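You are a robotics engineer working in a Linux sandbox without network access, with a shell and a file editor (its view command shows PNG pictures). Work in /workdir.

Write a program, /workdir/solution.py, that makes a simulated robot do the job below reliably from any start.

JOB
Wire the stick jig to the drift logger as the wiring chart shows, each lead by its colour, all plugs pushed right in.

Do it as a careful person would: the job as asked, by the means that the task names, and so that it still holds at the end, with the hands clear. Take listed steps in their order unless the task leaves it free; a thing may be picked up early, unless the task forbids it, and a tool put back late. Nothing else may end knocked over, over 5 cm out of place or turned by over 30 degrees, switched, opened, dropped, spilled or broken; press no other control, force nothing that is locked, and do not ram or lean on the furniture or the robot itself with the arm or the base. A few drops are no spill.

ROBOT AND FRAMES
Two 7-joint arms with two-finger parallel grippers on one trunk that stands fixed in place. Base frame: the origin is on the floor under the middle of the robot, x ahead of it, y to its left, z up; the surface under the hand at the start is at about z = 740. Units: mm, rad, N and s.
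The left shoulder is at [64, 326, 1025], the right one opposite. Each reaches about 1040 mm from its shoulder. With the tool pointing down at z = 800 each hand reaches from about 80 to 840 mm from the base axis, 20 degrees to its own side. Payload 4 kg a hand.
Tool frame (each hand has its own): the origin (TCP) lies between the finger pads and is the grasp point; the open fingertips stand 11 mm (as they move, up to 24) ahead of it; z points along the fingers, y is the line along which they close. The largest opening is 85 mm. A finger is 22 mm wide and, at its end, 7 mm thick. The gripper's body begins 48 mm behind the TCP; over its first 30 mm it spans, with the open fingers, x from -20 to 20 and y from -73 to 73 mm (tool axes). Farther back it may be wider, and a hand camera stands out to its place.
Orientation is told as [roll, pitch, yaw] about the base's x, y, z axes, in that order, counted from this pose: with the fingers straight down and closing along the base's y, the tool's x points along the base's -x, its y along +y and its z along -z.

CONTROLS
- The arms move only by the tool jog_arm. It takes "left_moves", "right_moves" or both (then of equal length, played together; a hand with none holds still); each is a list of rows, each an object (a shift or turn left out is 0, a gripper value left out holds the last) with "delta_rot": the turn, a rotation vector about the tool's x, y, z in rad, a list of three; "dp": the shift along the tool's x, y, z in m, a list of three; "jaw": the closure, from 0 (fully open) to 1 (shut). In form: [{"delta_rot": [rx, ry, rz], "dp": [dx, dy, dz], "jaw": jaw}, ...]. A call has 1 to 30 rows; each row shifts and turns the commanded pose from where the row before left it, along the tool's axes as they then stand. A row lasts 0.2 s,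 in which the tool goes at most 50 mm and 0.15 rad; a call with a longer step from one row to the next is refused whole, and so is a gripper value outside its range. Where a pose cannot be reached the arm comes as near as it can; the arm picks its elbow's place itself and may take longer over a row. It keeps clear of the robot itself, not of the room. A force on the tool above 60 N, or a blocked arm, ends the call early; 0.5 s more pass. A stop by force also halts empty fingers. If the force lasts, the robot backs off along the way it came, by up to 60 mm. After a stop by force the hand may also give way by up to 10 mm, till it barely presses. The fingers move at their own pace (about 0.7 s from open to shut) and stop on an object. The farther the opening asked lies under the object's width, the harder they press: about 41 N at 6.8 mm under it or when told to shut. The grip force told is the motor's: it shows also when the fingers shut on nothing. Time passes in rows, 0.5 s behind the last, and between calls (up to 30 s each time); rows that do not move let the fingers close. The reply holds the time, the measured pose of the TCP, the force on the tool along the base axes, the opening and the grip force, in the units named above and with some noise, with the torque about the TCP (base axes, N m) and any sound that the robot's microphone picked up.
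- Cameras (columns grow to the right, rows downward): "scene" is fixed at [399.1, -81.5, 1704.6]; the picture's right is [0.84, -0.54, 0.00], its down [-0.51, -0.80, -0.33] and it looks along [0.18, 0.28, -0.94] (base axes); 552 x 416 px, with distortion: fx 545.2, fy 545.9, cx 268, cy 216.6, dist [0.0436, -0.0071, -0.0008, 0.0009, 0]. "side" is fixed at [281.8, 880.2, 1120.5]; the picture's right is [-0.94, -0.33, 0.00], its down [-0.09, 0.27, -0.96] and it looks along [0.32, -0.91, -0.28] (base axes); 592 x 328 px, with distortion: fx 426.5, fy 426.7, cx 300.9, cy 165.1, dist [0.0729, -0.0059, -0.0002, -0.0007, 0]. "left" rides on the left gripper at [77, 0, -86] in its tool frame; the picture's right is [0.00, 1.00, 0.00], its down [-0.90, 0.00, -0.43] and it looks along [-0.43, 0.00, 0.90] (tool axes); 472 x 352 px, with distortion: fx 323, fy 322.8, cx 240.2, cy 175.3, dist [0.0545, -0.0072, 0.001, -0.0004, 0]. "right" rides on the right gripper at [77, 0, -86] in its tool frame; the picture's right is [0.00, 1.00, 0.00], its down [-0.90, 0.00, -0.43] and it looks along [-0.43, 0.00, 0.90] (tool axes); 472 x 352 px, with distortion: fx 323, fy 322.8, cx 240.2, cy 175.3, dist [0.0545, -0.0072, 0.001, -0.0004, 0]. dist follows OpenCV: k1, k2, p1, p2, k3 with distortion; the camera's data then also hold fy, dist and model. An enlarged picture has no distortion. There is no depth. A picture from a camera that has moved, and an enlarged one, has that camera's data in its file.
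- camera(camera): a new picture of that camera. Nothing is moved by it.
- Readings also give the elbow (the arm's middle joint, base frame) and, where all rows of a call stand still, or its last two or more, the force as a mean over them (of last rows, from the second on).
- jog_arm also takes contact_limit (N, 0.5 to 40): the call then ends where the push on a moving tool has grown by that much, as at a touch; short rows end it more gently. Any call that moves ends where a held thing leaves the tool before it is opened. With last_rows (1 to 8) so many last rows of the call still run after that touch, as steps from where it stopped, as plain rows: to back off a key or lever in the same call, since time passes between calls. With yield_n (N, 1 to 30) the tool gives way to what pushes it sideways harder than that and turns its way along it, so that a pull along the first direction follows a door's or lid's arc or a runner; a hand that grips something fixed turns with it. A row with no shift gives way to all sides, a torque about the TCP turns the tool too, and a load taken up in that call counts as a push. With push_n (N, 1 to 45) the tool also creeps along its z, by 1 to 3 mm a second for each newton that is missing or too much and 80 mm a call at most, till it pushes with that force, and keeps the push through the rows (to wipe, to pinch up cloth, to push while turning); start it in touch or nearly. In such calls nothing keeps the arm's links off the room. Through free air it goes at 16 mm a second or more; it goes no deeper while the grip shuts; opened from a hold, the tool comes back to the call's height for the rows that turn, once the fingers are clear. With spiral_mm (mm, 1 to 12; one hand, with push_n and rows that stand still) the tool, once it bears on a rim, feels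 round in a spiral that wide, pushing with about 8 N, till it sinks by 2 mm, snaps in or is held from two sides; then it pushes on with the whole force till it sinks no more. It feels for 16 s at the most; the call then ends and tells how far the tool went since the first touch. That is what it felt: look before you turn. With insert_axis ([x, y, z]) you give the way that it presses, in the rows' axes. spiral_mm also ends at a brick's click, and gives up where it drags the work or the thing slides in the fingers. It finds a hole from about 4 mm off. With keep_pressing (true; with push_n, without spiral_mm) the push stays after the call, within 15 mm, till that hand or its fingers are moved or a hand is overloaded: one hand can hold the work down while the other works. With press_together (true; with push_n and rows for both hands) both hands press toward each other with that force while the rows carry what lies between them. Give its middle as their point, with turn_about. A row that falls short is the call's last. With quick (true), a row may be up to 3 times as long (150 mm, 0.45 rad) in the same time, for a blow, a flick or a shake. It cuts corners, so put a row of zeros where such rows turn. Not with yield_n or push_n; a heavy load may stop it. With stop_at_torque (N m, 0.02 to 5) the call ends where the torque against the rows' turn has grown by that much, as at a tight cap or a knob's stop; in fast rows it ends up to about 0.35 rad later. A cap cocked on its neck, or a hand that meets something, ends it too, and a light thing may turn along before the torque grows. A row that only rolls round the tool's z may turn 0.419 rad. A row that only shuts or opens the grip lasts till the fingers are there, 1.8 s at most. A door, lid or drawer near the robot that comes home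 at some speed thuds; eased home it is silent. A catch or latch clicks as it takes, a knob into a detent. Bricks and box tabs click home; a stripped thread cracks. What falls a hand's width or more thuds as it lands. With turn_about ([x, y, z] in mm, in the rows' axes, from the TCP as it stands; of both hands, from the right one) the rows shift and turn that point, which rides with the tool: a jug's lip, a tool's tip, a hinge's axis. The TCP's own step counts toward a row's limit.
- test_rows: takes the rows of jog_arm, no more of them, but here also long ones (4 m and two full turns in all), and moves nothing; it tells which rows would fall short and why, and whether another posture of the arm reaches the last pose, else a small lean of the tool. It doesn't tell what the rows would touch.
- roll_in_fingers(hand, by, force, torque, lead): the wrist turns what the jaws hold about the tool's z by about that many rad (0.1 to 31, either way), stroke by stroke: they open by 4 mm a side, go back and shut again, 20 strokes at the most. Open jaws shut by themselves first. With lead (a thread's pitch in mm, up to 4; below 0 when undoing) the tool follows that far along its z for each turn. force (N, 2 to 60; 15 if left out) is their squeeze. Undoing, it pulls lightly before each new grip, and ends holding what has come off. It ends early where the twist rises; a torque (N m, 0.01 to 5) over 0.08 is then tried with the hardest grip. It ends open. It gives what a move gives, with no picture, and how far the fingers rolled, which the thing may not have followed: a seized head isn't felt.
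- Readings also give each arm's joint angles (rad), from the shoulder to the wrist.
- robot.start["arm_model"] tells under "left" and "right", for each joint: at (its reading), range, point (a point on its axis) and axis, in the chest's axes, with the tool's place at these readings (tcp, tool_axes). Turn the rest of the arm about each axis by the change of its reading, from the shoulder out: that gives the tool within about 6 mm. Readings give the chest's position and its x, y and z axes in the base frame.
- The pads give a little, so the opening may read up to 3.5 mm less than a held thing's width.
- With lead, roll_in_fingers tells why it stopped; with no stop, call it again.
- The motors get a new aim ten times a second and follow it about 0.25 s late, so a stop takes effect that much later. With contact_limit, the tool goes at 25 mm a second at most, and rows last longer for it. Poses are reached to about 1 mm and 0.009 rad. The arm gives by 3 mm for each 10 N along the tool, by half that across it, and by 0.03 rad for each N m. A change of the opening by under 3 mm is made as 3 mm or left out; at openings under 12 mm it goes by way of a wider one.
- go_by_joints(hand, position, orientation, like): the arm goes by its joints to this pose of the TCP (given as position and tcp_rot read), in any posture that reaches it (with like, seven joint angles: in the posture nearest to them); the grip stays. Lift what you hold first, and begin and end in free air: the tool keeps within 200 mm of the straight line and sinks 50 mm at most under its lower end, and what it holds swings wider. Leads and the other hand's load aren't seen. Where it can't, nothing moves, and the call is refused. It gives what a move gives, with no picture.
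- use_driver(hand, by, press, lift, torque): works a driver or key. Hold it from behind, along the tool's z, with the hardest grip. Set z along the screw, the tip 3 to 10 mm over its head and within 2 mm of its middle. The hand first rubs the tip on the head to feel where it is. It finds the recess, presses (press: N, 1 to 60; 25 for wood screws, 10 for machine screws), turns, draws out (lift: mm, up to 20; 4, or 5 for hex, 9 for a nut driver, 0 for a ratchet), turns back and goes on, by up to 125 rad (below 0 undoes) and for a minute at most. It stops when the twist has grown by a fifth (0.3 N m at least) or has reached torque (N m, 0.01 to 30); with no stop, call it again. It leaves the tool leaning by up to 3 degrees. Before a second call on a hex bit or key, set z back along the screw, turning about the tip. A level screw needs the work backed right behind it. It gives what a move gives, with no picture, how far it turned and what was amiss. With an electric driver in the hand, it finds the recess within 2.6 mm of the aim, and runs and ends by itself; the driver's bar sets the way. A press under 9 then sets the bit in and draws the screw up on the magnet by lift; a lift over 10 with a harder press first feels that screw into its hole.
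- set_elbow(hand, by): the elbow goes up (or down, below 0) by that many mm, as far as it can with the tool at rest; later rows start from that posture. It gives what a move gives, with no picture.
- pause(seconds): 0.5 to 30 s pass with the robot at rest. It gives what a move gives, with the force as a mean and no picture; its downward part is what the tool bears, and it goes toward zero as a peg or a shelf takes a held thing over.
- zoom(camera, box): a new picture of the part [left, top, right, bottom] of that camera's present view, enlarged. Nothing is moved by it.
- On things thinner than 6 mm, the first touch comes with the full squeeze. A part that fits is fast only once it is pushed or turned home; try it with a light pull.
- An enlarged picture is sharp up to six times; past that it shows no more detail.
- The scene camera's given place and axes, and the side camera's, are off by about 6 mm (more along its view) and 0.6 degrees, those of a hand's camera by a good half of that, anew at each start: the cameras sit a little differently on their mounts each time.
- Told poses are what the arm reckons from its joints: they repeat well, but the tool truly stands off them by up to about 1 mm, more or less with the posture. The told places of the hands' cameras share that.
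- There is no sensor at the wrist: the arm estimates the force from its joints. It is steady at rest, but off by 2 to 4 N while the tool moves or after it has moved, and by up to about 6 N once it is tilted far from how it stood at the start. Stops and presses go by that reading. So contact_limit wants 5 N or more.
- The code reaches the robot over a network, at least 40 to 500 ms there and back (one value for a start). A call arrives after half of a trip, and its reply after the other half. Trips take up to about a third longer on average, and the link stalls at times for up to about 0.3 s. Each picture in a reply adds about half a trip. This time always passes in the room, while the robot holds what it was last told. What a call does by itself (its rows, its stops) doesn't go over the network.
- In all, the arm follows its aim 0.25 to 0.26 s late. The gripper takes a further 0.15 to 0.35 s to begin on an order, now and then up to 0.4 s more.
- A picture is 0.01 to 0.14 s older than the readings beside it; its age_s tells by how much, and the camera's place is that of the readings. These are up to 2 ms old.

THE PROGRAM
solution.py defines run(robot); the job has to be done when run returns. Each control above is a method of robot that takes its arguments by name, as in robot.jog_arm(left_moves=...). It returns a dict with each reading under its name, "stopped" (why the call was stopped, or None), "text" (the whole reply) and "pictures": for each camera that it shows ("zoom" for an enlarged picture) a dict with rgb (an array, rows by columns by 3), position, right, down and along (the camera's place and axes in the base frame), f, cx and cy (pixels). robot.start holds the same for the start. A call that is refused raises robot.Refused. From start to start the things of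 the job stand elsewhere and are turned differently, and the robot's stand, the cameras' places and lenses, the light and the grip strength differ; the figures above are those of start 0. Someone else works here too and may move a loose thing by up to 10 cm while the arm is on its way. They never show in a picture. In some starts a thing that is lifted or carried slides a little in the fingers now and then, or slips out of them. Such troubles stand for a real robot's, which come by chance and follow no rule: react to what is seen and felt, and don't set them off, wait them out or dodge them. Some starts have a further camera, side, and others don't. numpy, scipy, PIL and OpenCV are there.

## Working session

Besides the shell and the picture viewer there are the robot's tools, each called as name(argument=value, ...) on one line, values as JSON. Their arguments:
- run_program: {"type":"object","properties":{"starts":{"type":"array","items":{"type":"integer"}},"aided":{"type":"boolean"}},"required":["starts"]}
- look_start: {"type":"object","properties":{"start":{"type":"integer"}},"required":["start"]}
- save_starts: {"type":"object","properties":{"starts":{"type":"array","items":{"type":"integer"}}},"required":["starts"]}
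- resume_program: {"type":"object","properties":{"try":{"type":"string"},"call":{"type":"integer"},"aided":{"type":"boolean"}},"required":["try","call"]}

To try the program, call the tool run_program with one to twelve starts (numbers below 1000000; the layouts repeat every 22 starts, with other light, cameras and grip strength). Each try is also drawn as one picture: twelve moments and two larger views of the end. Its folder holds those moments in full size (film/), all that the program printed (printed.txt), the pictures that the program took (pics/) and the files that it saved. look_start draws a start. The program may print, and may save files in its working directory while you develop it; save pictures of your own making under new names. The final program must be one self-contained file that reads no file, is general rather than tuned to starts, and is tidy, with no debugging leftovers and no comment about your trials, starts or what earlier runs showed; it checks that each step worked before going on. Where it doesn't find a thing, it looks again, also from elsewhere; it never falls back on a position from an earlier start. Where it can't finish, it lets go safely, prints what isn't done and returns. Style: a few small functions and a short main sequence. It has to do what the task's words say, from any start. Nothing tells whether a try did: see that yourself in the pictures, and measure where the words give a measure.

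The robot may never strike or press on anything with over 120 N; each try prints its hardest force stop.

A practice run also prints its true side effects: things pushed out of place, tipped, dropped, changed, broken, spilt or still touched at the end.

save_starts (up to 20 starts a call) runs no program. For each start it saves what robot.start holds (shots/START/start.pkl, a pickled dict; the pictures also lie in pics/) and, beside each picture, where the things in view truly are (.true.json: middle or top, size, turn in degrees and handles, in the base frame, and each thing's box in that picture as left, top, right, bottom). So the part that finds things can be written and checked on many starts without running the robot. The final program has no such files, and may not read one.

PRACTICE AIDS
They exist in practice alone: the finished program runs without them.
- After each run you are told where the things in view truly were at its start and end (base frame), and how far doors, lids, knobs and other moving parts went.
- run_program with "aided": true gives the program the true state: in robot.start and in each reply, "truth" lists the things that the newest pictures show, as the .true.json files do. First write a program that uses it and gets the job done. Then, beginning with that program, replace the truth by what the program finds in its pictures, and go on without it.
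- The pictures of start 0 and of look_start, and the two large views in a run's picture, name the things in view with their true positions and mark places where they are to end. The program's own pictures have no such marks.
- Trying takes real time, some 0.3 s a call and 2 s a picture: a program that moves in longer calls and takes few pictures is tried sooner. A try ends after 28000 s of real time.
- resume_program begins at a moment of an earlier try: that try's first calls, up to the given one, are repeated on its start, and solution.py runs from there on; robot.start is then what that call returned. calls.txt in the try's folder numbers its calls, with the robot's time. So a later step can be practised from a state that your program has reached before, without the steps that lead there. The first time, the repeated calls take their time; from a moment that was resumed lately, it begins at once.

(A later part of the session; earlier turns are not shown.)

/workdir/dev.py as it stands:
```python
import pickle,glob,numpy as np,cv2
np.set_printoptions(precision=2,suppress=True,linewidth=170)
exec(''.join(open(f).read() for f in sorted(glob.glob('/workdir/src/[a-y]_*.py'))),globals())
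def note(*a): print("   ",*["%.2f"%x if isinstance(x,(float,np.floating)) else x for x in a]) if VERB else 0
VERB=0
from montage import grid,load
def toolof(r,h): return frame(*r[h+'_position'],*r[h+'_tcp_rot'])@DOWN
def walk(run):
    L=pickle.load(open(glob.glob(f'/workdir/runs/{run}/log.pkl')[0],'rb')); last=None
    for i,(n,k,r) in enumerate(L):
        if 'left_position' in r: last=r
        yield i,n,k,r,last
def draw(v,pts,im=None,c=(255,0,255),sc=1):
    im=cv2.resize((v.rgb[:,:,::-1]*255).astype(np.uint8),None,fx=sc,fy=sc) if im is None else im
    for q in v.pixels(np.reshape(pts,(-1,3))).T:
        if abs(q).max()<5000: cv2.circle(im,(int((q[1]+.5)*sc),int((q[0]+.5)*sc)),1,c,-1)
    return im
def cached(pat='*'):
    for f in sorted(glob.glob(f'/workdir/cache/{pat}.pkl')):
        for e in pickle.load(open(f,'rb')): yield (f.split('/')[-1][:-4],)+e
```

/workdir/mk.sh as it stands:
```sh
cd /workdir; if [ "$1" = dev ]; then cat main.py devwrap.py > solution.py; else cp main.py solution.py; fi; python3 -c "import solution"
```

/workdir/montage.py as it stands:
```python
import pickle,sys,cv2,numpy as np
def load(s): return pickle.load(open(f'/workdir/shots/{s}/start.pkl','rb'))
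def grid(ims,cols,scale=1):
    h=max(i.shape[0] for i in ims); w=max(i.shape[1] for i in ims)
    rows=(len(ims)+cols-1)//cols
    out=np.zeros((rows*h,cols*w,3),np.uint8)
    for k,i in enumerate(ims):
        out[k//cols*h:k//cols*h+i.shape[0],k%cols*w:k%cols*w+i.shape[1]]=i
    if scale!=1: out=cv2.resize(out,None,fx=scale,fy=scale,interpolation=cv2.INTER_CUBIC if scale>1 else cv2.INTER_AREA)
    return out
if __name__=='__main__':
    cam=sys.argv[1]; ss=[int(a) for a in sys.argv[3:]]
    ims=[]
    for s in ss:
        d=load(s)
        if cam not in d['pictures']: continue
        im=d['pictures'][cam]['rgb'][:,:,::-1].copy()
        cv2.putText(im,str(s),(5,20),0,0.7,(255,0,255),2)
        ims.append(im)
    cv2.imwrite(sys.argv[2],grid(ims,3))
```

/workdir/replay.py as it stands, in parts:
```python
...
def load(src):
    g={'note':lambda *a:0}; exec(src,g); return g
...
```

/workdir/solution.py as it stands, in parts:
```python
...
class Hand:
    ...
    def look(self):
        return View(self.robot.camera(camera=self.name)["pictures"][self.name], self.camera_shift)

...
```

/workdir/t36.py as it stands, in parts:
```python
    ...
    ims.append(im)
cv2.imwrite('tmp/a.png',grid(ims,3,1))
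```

run_program(starts=[242,246,247,248,250,257,259,262])

```text
start 242: the program ran to its end; ended at 562 s after 348 calls; force stops 0; side effects: none; picture: runs/033_start242/film.png
truly, at the start (base frame, mm): yellow lead middle [541.0, 155.0, 742.0]; yellow plug middle [541.0, 345.0, 746.0], turned -180.0 degrees; yellow plug middle [542.0, -34.0, 746.0], turned -180.0 degrees; blue lead middle [670.0, 154.0, 742.0]; blue plug middle [673.0, 343.0, 746.0], turned 179.0 degrees; blue plug middle [666.0, -36.0, 746.0], turned 179.0 degrees; green lead middle [495.0, 105.0, 742.0]; green plug middle [484.0, 294.0, 746.0], turned -176.0 degrees; green plug middle [508.0, -84.0, 746.0], turned -176.0 degrees; red lead middle [593.0, 153.0, 742.0]; red plug middle [603.0, 343.0, 746.0], turned 177.0 degrees; red plug middle [584.0, -36.0, 746.0], turned 177.0 degrees; lock ring middle [542.0, -221.0, 773.0], turned -90.0 degrees; button pad middle [517.0, 427.0, 755.0], turned -90.0 degrees; new stick middle [655.0, -193.0, 762.0], turned -90.0 degrees; handheld middle [530.0, -305.0, 760.0], turned -90.0 degrees
truly, at the end (base frame, mm): yellow lead middle [588.0, 140.0, 762.0]; yellow plug middle [663.0, 259.0, 774.0], turned 100.0 degrees; yellow plug middle [690.0, 37.0, 774.0], turned 78.0 degrees; blue lead middle [588.0, 139.0, 759.0]; blue plug middle [668.0, 228.0, 774.0], turned 100.0 degrees; blue plug middle [689.0, 99.0, 774.0], turned -80.0 degrees; green lead middle [588.0, 97.0, 764.0]; green plug middle [674.0, 198.0, 774.0], turned 100.0 degrees; green plug middle [689.0, 6.0, 774.0], turned -81.0 degrees; red lead middle [589.0, 96.0, 758.0]; red plug middle [680.0, 167.0, 774.0], turned 100.0 degrees; red plug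 middle [689.0, 68.0, 774.0], turned -85.0 degrees; lock ring middle [542.0, -221.0, 773.0], turned -90.0 degrees; handheld middle [530.0, -305.0, 760.0], turned -90.0 degrees; button pad middle [517.0, 427.0, 755.0], turned -90.0 degrees; lock ring middle [542.0, -389.0, 773.0], turned -90.0 degrees
All four leads are wired as the chart shows.
348 calls;

start 246: the program ran to its end; ended at 571 s after 372 calls; force stops 0; side effects: none; picture: runs/033_start246/film.png
truly, at the start (base frame, mm): yellow lead middle [532.0, 6.0, 742.0]; yellow plug middle [535.0, 195.0, 746.0], turned 179.0 degrees; yellow plug middle [531.0, -184.0, 746.0], turned 179.0 degrees; blue lead middle [689.0, -17.0, 742.0]; blue plug middle [669.0, 171.0, 746.0], turned -174.0 degrees; blue plug middle [710.0, -206.0, 746.0], turned -174.0 degrees; green lead middle [486.0, 29.0, 742.0]; green plug middle [486.0, 219.0, 746.0], turned -180.0 degrees; green plug middle [487.0, -160.0, 746.0], turned -180.0 degrees; red lead middle [587.0, -6.0, 742.0]; red plug middle [579.0, 184.0, 746.0], turned -177.0 degrees; red plug middle [598.0, -195.0, 746.0], turned -177.0 degrees; button pad middle [517.0, 327.0, 755.0], turned -90.0 degrees; lock ring middle [542.0, -321.0, 773.0], turned -90.0 degrees; direction pad middle [517.0, 381.0, 754.0], turned -90.0 degrees; menu key strip middle [577.0, 354.0, 754.0], turned -90.0 degrees
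truly, at the end (base frame, mm): yellow lead middle [606.0, 47.0, 764.0]; yellow plug middle [695.0, 165.0, 774.0], turned 89.0 degrees; yellow plug middle [690.0, -63.0, 774.0], turned -89.0 degrees; blue lead middle [597.0, 57.0, 759.0]; blue plug middle [695.0, 134.0, 774.0], turned 88.0 degrees; blue plug middle [690.0, -1.0, 774.0], turned 90.0 degrees; green lead middle [600.0, 9.0, 763.0]; green plug middle [694.0, 103.0, 774.0], turned 89.0 degrees; green plug middle [690.0, -94.0, 774.0], turned -95.0 degrees; red lead middle [601.0, 22.0, 762.0]; red plug middle [694.0, 72.0, 774.0], turned 89.0 degrees; red plug middle [690.0, -32.0, 774.0], turned 62.0 degrees; lock ring middle [542.0, -321.0, 773.0], turned -90.0 degrees; direction pad middle [517.0, 381.0, 754.0], turned -90.0 degrees; button pad middle [517.0, 327.0, 755.0], turned -90.0 degrees; handheld middle [530.0, -405.0, 760.0], turned -90.0 degrees
All four leads are wired as the chart shows.
372 calls;

start 247: the program ran to its end; ended at 520 s after 341 calls; force stops 0; side effects: none; picture: runs/033_start247/film.png
truly, at the start (base frame, mm): yellow lead middle [528.0, 24.0, 742.0]; yellow plug middle [537.0, 213.0, 746.0], turned 178.0 degrees; yellow plug middle [522.0, -166.0, 746.0], turned 178.0 degrees; blue lead middle [623.0, 107.0, 742.0]; blue plug middle [612.0, 296.0, 746.0], turned -175.0 degrees; blue plug middle [639.0, -81.0, 746.0], turned -179.0 degrees; green lead middle [494.0, 104.0, 742.0]; green plug middle [502.0, 294.0, 746.0], turned 178.0 degrees; green plug middle [488.0, -85.0, 746.0], turned 178.0 degrees; red lead middle [632.0, 28.0, 743.0]; red plug middle [650.0, 216.0, 746.0], turned -179.0 degrees; red plug middle [611.0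, -159.0, 746.0], turned -179.0 degrees; lock ring middle [542.0, -271.0, 773.0], turned -90.0 degrees; new stick middle [655.0, -243.0, 762.0], turned -90.0 degrees; handheld middle [530.0, -355.0, 760.0], turned -90.0 degrees; new stick middle [655.0, -297.0, 762.0], turned -90.0 degrees
truly, at the end (base frame, mm): yellow lead middle [604.0, 99.0, 763.0]; yellow plug middle [687.0, 220.0, 774.0], turned 89.0 degrees; yellow plug middle [690.0, -13.0, 774.0], turned -87.0 degrees; blue lead middle [593.0, 115.0, 757.0]; blue plug middle [686.0, 190.0, 774.0], turned 88.0 degrees; blue plug middle [690.0, 48.0, 774.0], turned -2.0 degrees; green lead middle [597.0, 60.0, 761.0]; green plug middle [685.0, 159.0, 774.0], turned 89.0 degrees; green plug middle [690.0, -45.0, 774.0], turned -90.0 degrees; red lead middle [600.0, 62.0, 761.0]; red plug middle [685.0, 128.0, 774.0], turned 88.0 degrees; red plug middle [690.0, 17.0, 774.0], turned -81.0 degrees; lock ring middle [542.0, -271.0, 773.0], turned -90.0 degrees; button pad middle [517.0, 377.0, 755.0], turned -90.0 degrees; direction pad middle [517.0, 431.0, 754.0], turned -90.0 degrees; handheld middle [530.0, -355.0, 760.0], turned -90.0 degrees
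All four leads are wired as the chart shows.
341 calls;

start 248: the program ran to its end; ended at 683 s after 399 calls; force stops 0; side effects: none; picture: runs/033_start248/film.png
truly, at the start (base frame, mm): yellow lead middle [531.0, 10.0, 742.0]; yellow plug middle [534.0, 199.0, 746.0], turned 180.0 degrees; yellow plug middle [531.0, -180.0, 746.0], turned 180.0 degrees; blue lead middle [680.0, 4.0, 742.0]; blue plug middle [710.0, 191.0, 746.0], turned 171.0 degrees; blue plug middle [649.0, -183.0, 746.0], turned 171.0 degrees; green lead middle [518.0, -57.0, 742.0]; green plug middle [511.0, 133.0, 746.0], turned -178.0 degrees; green plug middle [527.0, -246.0, 746.0], turned -178.0 degrees; red lead middle [583.0, 17.0, 742.0]; red plug middle [605.0, 205.0, 746.0], turned 174.0 degrees; red plug middle [563.0, -171.0, 746.0], turned 174.0 degrees; button pad middle [517.0, 277.0, 755.0], turned -90.0 degrees; direction pad middle [517.0, 331.0, 754.0], turned -90.0 degrees; lock ring middle [542.0, -371.0, 773.0], turned -90.0 degrees; menu key strip middle [577.0, 304.0, 754.0], turned -90.0 degrees
truly, at the end (base frame, mm): yellow lead middle [604.0, 4.0, 763.0]; yellow plug middle [690.0, 114.0, 774.0], turned 90.0 degrees; yellow plug middle [690.0, -113.0, 774.0], turned 88.0 degrees; blue lead middle [593.0, 13.0, 757.0]; blue plug middle [690.0, 84.0, 774.0], turned 89.0 degrees; blue plug middle [690.0, -51.0, 774.0], turned 87.0 degrees; green lead middle [598.0, -44.0, 762.0]; green plug middle [690.0, 53.0, 774.0], turned 90.0 degrees; green plug middle [690.0, -144.0, 774.0], turned -91.0 degrees; red lead middle [592.0, -37.0, 756.0]; red plug middle [690.0, 22.0, 774.0], turned 90.0 degrees; red plug middle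 [690.0, -82.0, 774.0], turned 78.0 degrees; lock ring middle [542.0, -371.0, 773.0], turned -90.0 degrees; direction pad middle [517.0, 331.0, 754.0], turned -90.0 degrees; lower shell middle [530.0, 480.0, 758.0], turned -90.0 degrees; button pad middle [517.0, 277.0, 755.0], turned -90.0 degrees
All four leads are wired as the chart shows.
399 calls;

start 250: the program ran to its end; ended at 458 s after 317 calls; force stops 0; side effects: none; picture: runs/033_start250/film.png
truly, at the start (base frame, mm): yellow lead middle [532.0, 52.0, 742.0]; yellow plug middle [523.0, 242.0, 746.0], turned -177.0 degrees; yellow plug middle [542.0, -137.0, 746.0], turned -177.0 degrees; blue lead middle [628.0, 32.0, 743.0]; blue plug middle [637.0, 221.0, 746.0], turned 177.0 degrees; blue plug middle [618.0, -157.0, 746.0], turned 177.0 degrees; green lead middle [495.0, 32.0, 742.0]; green plug middle [493.0, 222.0, 746.0], turned -179.0 degrees; green plug middle [499.0, -157.0, 746.0], turned -179.0 degrees; red lead middle [623.0, 24.0, 742.0]; red plug middle [595.0, 212.0, 746.0], turned -171.0 degrees; red plug middle [652.0, -163.0, 746.0], turned -171.0 degrees; lock ring middle [542.0, -321.0, 773.0], turned -90.0 degrees; new stick middle [655.0, -293.0, 762.0], turned -90.0 degrees; handheld middle [530.0, -405.0, 760.0], turned -90.0 degrees; new stick middle [655.0, -347.0, 762.0], turned -90.0 degrees
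truly, at the end (base frame, mm): yellow lead middle [601.0, 51.0, 763.0]; yellow plug middle [685.0, 161.0, 774.0], turned 89.0 degrees; yellow plug middle [690.0, -63.0, 774.0], turned 89.0 degrees; blue lead middle [593.0, 54.0, 756.0]; blue plug middle [684.0, 130.0, 774.0], turned 89.0 degrees; blue plug middle [689.0, -1.0, 774.0], turned -88.0 degrees; green lead middle [594.0, 5.0, 762.0]; green plug middle [683.0, 99.0, 774.0], turned 89.0 degrees; green plug middle [690.0, -94.0, 774.0], turned -90.0 degrees; red lead middle [590.0, 13.0, 757.0]; red plug middle [683.0, 68.0, 774.0], turned 88.0 degrees; red plug middle [690.0, -32.0, 774.0], turned 87.0 degrees; lock ring middle [542.0, -321.0, 773.0], turned -90.0 degrees; direction pad middle [517.0, 381.0, 754.0], turned -90.0 degrees; button pad middle [517.0, 327.0, 755.0], turned -90.0 degrees; handheld middle [530.0, -405.0, 760.0], turned -90.0 degrees
All four leads are wired as the chart shows.
317 calls;

start 257: the program ran to its end; ended at 575 s after 392 calls; force stops 0; side effects: none; picture: runs/033_start257/film.png
truly, at the start (base frame, mm): yellow lead middle [534.0, 146.0, 742.0]; yellow plug middle [540.0, 335.0, 746.0], turned 178.0 degrees; yellow plug middle [529.0, -44.0, 746.0], turned 178.0 degrees; blue lead middle [657.0, 160.0, 742.0]; blue plug middle [681.0, 347.0, 746.0], turned 171.0 degrees; blue plug middle [622.0, -26.0, 746.0], turned 169.0 degrees; green lead middle [499.0, 58.0, 742.0]; green plug middle [497.0, 247.0, 746.0], turned -179.0 degrees; green plug middle [503.0, -132.0, 746.0], turned -179.0 degrees; red lead middle [640.0, 162.0, 743.0]; red plug middle [605.0, 348.0, 746.0], turned -171.0 degrees; red plug middle [666.0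, -25.0, 746.0], turned -180.0 degrees; button pad middle [517.0, 427.0, 755.0], turned -90.0 degrees; direction pad middle [517.0, 481.0, 754.0], turned -90.0 degrees; menu key strip middle [577.0, 454.0, 754.0], turned -90.0 degrees; plug-in stick module middle [639.0, 427.0, 756.0], turned -90.0 degrees
truly, at the end (base frame, mm): yellow lead middle [587.0, 145.0, 763.0]; yellow plug middle [658.0, 267.0, 774.0], turned 96.0 degrees; yellow plug middle [689.0, 37.0, 774.0], turned -75.0 degrees; blue lead middle [585.0, 146.0, 760.0]; blue plug middle [661.0, 236.0, 774.0], turned 96.0 degrees; blue plug middle [690.0, 98.0, 774.0], turned 89.0 degrees; green lead middle [585.0, 102.0, 763.0]; green plug middle [664.0, 205.0, 774.0], turned 96.0 degrees; green plug middle [689.0, 6.0, 774.0], turned -79.0 degrees; red lead middle [586.0, 96.0, 758.0]; red plug middle [667.0, 175.0, 774.0], turned 96.0 degrees; red plug middle [690.0, 67.0, 774.0], turned -81.0 degrees; lock ring middle [542.0, -221.0, 773.0], turned -90.0 degrees; handheld middle [530.0, -305.0, 760.0], turned -90.0 degrees; button pad middle [517.0, 427.0, 755.0], turned -90.0 degrees; lock ring middle [542.0, -389.0, 773.0], turned -90.0 degrees
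All four leads are wired as the chart shows.
392 calls; 211 fingers shut to 3.2 mm

start 259: the program ran to its end; ended at 768 s after 434 calls; force stops 0; side effects: none; picture: runs/033_start259/film.png
truly, at the start (base frame, mm): yellow lead middle [531.0, 109.0, 742.0]; yellow plug middle [540.0, 298.0, 746.0], turned 177.0 degrees; yellow plug middle [522.0, -81.0, 746.0], turned 177.0 degrees; blue lead middle [598.0, 19.0, 742.0]; blue plug middle [614.0, 208.0, 746.0], turned 175.0 degrees; blue plug middle [582.0, -170.0, 746.0], turned 175.0 degrees; green lead middle [506.0, 30.0, 742.0]; green plug middle [494.0, 219.0, 746.0], turned -176.0 degrees; green plug middle [521.0, -159.0, 746.0], turned -176.0 degrees; red lead middle [701.0, -52.0, 742.0]; red plug middle [654.0, 132.0, 746.0], turned -165.0 degrees; red plug middle [749.0, -235.0, 746.0], turned -166.0 degrees; lock ring middle [542.0, -271.0, 773.0], turned -90.0 degrees; button pad middle [517.0, 377.0, 755.0], turned -90.0 degrees; direction pad middle [517.0, 431.0, 754.0], turned -90.0 degrees; menu key strip middle [577.0, 404.0, 754.0], turned -90.0 degrees
truly, at the end (base frame, mm): yellow lead middle [606.0, 102.0, 764.0]; yellow plug middle [689.0, 215.0, 774.0], turned 90.0 degrees; yellow plug middle [692.0, -16.0, 774.0], turned -85.0 degrees; blue lead middle [593.0, 109.0, 760.0]; blue plug middle [689.0, 184.0, 774.0], turned 90.0 degrees; blue plug middle [690.0, 46.0, 774.0], turned -83.0 degrees; green lead middle [600.0, 53.0, 764.0]; green plug middle [689.0, 153.0, 774.0], turned 90.0 degrees; green plug middle [693.0, -47.0, 774.0], turned -88.0 degrees; red lead middle [594.0, 55.0, 758.0]; red plug middle [689.0, 122.0, 774.0], turned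 92.0 degrees; red plug middle [691.0, 15.0, 774.0], turned -88.0 degrees; lock ring middle [542.0, -271.0, 773.0], turned -90.0 degrees; button pad middle [517.0, 377.0, 755.0], turned -90.0 degrees; direction pad middle [517.0, 431.0, 754.0], turned -90.0 degrees; handheld middle [530.0, -355.0, 760.0], turned -90.0 degrees
All four leads are wired as the chart shows.
434 calls;

start 262: the program ran to its end; ended at 589 s after 370 calls; force stops 0; side effects: none; picture: runs/033_start262/film.png
truly, at the start (base frame, mm): yellow lead middle [536.0, -18.0, 742.0]; yellow plug middle [530.0, 172.0, 746.0], turned -178.0 degrees; yellow plug middle [543.0, -207.0, 746.0], turned -178.0 degrees; blue lead middle [680.0, -71.0, 742.0]; blue plug middle [616.0, 107.0, 746.0], turned -161.0 degrees; blue plug middle [743.0, -250.0, 746.0], turned -161.0 degrees; green lead middle [489.0, -25.0, 742.0]; green plug middle [492.0, 165.0, 746.0], turned 179.0 degrees; green plug middle [486.0, -214.0, 746.0], turned 179.0 degrees; red lead middle [561.0, 56.0, 742.0]; red plug middle [568.0, 245.0, 746.0], turned 178.0 degrees; red plug middle [556.0, -133.0, 746.0], turned 178.0 degrees; button pad middle [517.0, 327.0, 755.0], turned -90.0 degrees; menu key strip middle [577.0, 354.0, 754.0], turned -90.0 degrees; direction pad middle [517.0, 381.0, 754.0], turned -90.0 degrees; plug-in stick module middle [639.0, 327.0, 756.0], turned -90.0 degrees
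truly, at the end (base frame, mm): yellow lead middle [583.0, 26.0, 762.0]; yellow plug middle [650.0, 154.0, 774.0], turned 106.0 degrees; yellow plug middle [690.0, -63.0, 774.0], turned -87.0 degrees; blue lead middle [587.0, 24.0, 757.0]; blue plug middle [659.0, 124.0, 774.0], turned 106.0 degrees; blue plug middle [690.0, -1.0, 774.0], turned 86.0 degrees; green lead middle [585.0, -7.0, 761.0]; green plug middle [667.0, 94.0, 774.0], turned 106.0 degrees; green plug middle [690.0, -94.0, 774.0], turned -86.0 degrees; red lead middle [590.0, -2.0, 760.0]; red plug middle [676.0, 64.0, 774.0], turned 106.0 degrees; red plug middle [690.0, -32.0, 774.0], turned -87.0 degrees; lock ring middle [542.0, -321.0, 773.0], turned -90.0 degrees; direction pad middle [517.0, 381.0, 754.0], turned -90.0 degrees; button pad middle [517.0, 327.0, 755.0], turned -90.0 degrees; handheld middle [530.0, -405.0, 760.0], turned -90.0 degrees
All four leads are wired as the chart shows.
370 calls;
```

```bash
cd /workdir && cp main_027.py solution.py; python - <<'E'
import pickle,glob,numpy as np
for f in sorted(glob.glob('runs/033*/log.pkl')):
    L=pickle.load(open(f,'rb')); out=[]
    for i,(n,k,r) in enumerate(L):
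        if k.get('contact_limit')==7:
            h='left' if 'left_moves' in k else 'right'; p=[q for m,_,q in L[:i] if m=='jog_arm'][-1]
            out.append('%d:%.1fN%s'%(i+1,np.linalg.norm(np.array(r[h+'_force'])-p[h+'_force']),' STOP' if r['stopped'] else ''))
    print(f[5:17],out)
E
grep -v -E "find_box|plug_gaps" runs/033_start257/notes.txt | awk '$1>180 && $1<275' | cut -c1-110 | sed 's/array//g'; python - <<'E'
import os;os.chdir('/workdir')
from dev import *
ims=[]
for i,n,k,r,last in walk('033_start257'):
    if n=='camera' and 185<i<250 and last['right_opening']<45 and k['camera']=='right': 
        im=r['pictures']['right']['rgb'][:,:,::-1].copy(); cv2.putText(im,str(i+1),(3,16),0,.6,(255,0,255),2); ims.append(im)
cv2.imwrite('tmp/a.png',grid(ims[:3],3,1))
E
```

```text
033_start242 ['184:2.2N']
033_start246 ['31:1.6N', '129:1.8N']
033_start247 ['36:1.6N']
033_start248 ['73:2.4N', '208:1.0N', '313:1.7N']
033_start250 []
033_start257 ['183:2.0N', '198:1.6N', '228:1.7N']
033_start259 ['31:0.6N', '50:1.2N', '65:2.0N', '80:2.1N', '342:1.7N']
033_start262 ['31:3.0N', '121:3.3N']
186 lay_down None
186 move_clear logger blue 0 None
190 search_plug blue logger [578.4 -42.8 746.  -65.2]
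192 inspect_plug blue [([577.6, -43.4, 746. , -65.3])]
192 firm_grasp None
192 free_spot blue [607.6  -3.4 746.  -67.1]
201 lay_down None
201 move_clear logger blue 1 None
205 search_plug blue logger [607.8  -9.4 746.  -46.9]
207 inspect_plug blue [([605.9, -10.9, 746. , -47.4])]
207 firm_grasp None
207 free_spot blue [635.9   9.1 746.  -67.1]
211 SETBACK the fingers shut to 3.2 mm
220 search_plug blue logger [607.1 -12.9 746.  -48.2]
222 inspect_plug blue [([606.4, -14.3, 746. , -47.8])]
222 firm_grasp None
222 free_spot blue [624.4  -4.3 746.  -67.1]
231 lay_down None
231 move_clear logger blue 3 None
235 search_plug blue logger [629.2  -3.1 746.  -43.5]
237 inspect_plug blue [([628.9,  -4.1, 746. , -42.8])]
237 firm_grasp ('G', ([612.7,  10.9, 765.5, 137.2]), 24, 12.0)
253 find_socket [698.3  98.3 773.8   0.3]
255 pin_depth 6.07
255 pin_depth 6.07
255 pin_depth 6.07
266 push_home True
273 search_plug red logger [649.8 -65.  746.  -39. ]
```

View /workdir/tmp/a.png

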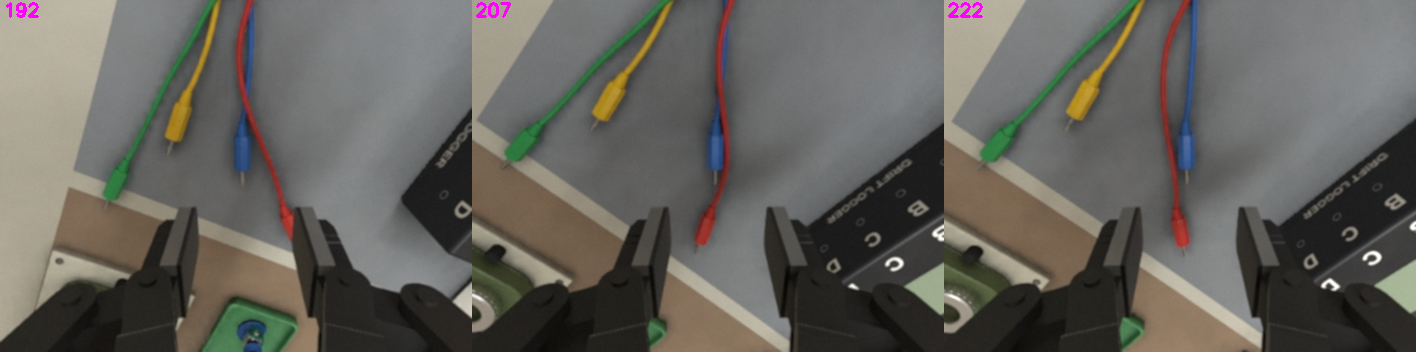

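```bash
cd /workdir && sh mk.sh && cmp main.py solution.py && cp main.py main_034.py && (python -m pyflakes solution.py 2>&1 | head -3); grep -n -E "note\(|pickle|open\(|truth|debug" solution.py; diff main_027.py solution.py | grep '^>' | cut -c1-140
```

```text
python3.13: No module named pyflakes
> from collections import Counter, namedtuple
> APPROACH = 75.0                                                  # the straight way down to a grasp
> WRIST, REACH = 310.0, 725.0                                      # the wrist behind the TCP, and from the shoulder
>         ways = [pose @ frame(yaw=turn) for turn in np.radians(np.arange(-72, 73, 3))]
>         self.outward, self.shoulder = self.side * np.pi / 2, np.array([64.0, 326.0 * self.side, 1025.0])
>     def look_from(self, goal, width=85):
>         self.travel(goal, 40.0, width)
>     def overreach(self, tool):
>         """By how much a grasp, or the way down to it, lies beyond the arm's reach."""
>         wrist = place(tool, [(0, 0, -WRIST), (0, 0, -WRIST - APPROACH)])
>         return max(0, np.linalg.norm(wrist - self.shoulder, axis=1).max() - REACH)
> 
>         self.chart, self.boxes, self.filled, self.slides = {}, {}, set(), Counter()
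>         view = hand.look_from(over, 40)
> def wrist_turns_to(hand, pose):
> def has_room(hand, bench, tool, opening):
>     return not hand.overreach(tool) and bench.clearance(place(tool, finger_outline(opening))) > 3
> 
> 
>         if free and wrist_turns_to(hand, plug) and has_room(hand, bench, tool, opening):
>         pose, opening = pose if wrist_turns_to(hand, pose) else pose @ frame(yaw=np.pi), 2 * radius + 9
>         if has_room(hand, bench, tool, opening):
>     hand.go(grasp.tool @ frame(z=-APPROACH), width=grasp.opening)
>     """Carries what the hand holds to that place, or till it snags, at its present height; lowers it and lets go."""
>     hand.head_for(frame(z=max(16, hand.pose[2, 3] - tool[2, 3])) @ tool, 12, contact_limit=7)
>     hand.head_for(frame(z=tool[2, 3] + 2 - hand.pose[2, 3]) @ hand.pose, 4, contact_limit=8)
>         far = bench.overstretch(colour, spot) + hand.overreach(frame(10) @ spot @ FIRM_GRIP)
>         return 2500 * crowd + 20 * tight + 3 * astray + 8 * far + way
>     """Slides the box back from a plug that lies too close before it. Behind the box there is room for that twice."""
>     if bench.slides[name] == 2:
>     bench.slides[name] += 1
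>     toward = (hand.shoulder - hand.pose[:3, 3]) * (1, 1, 0)
>     if pin_depth(hand, socket) > PIN and "snap" not in hand.heard:
>         raise Setback("the plug slid in the fingers")
>             if hand.open_to(0) < PLUG_RADIUS:
>                 raise Setback("the plug fell from the fingers")
>         if not extra and not ENTERED < pin_depth(hand, socket) < PIN + 3:
>             worker.park()
```

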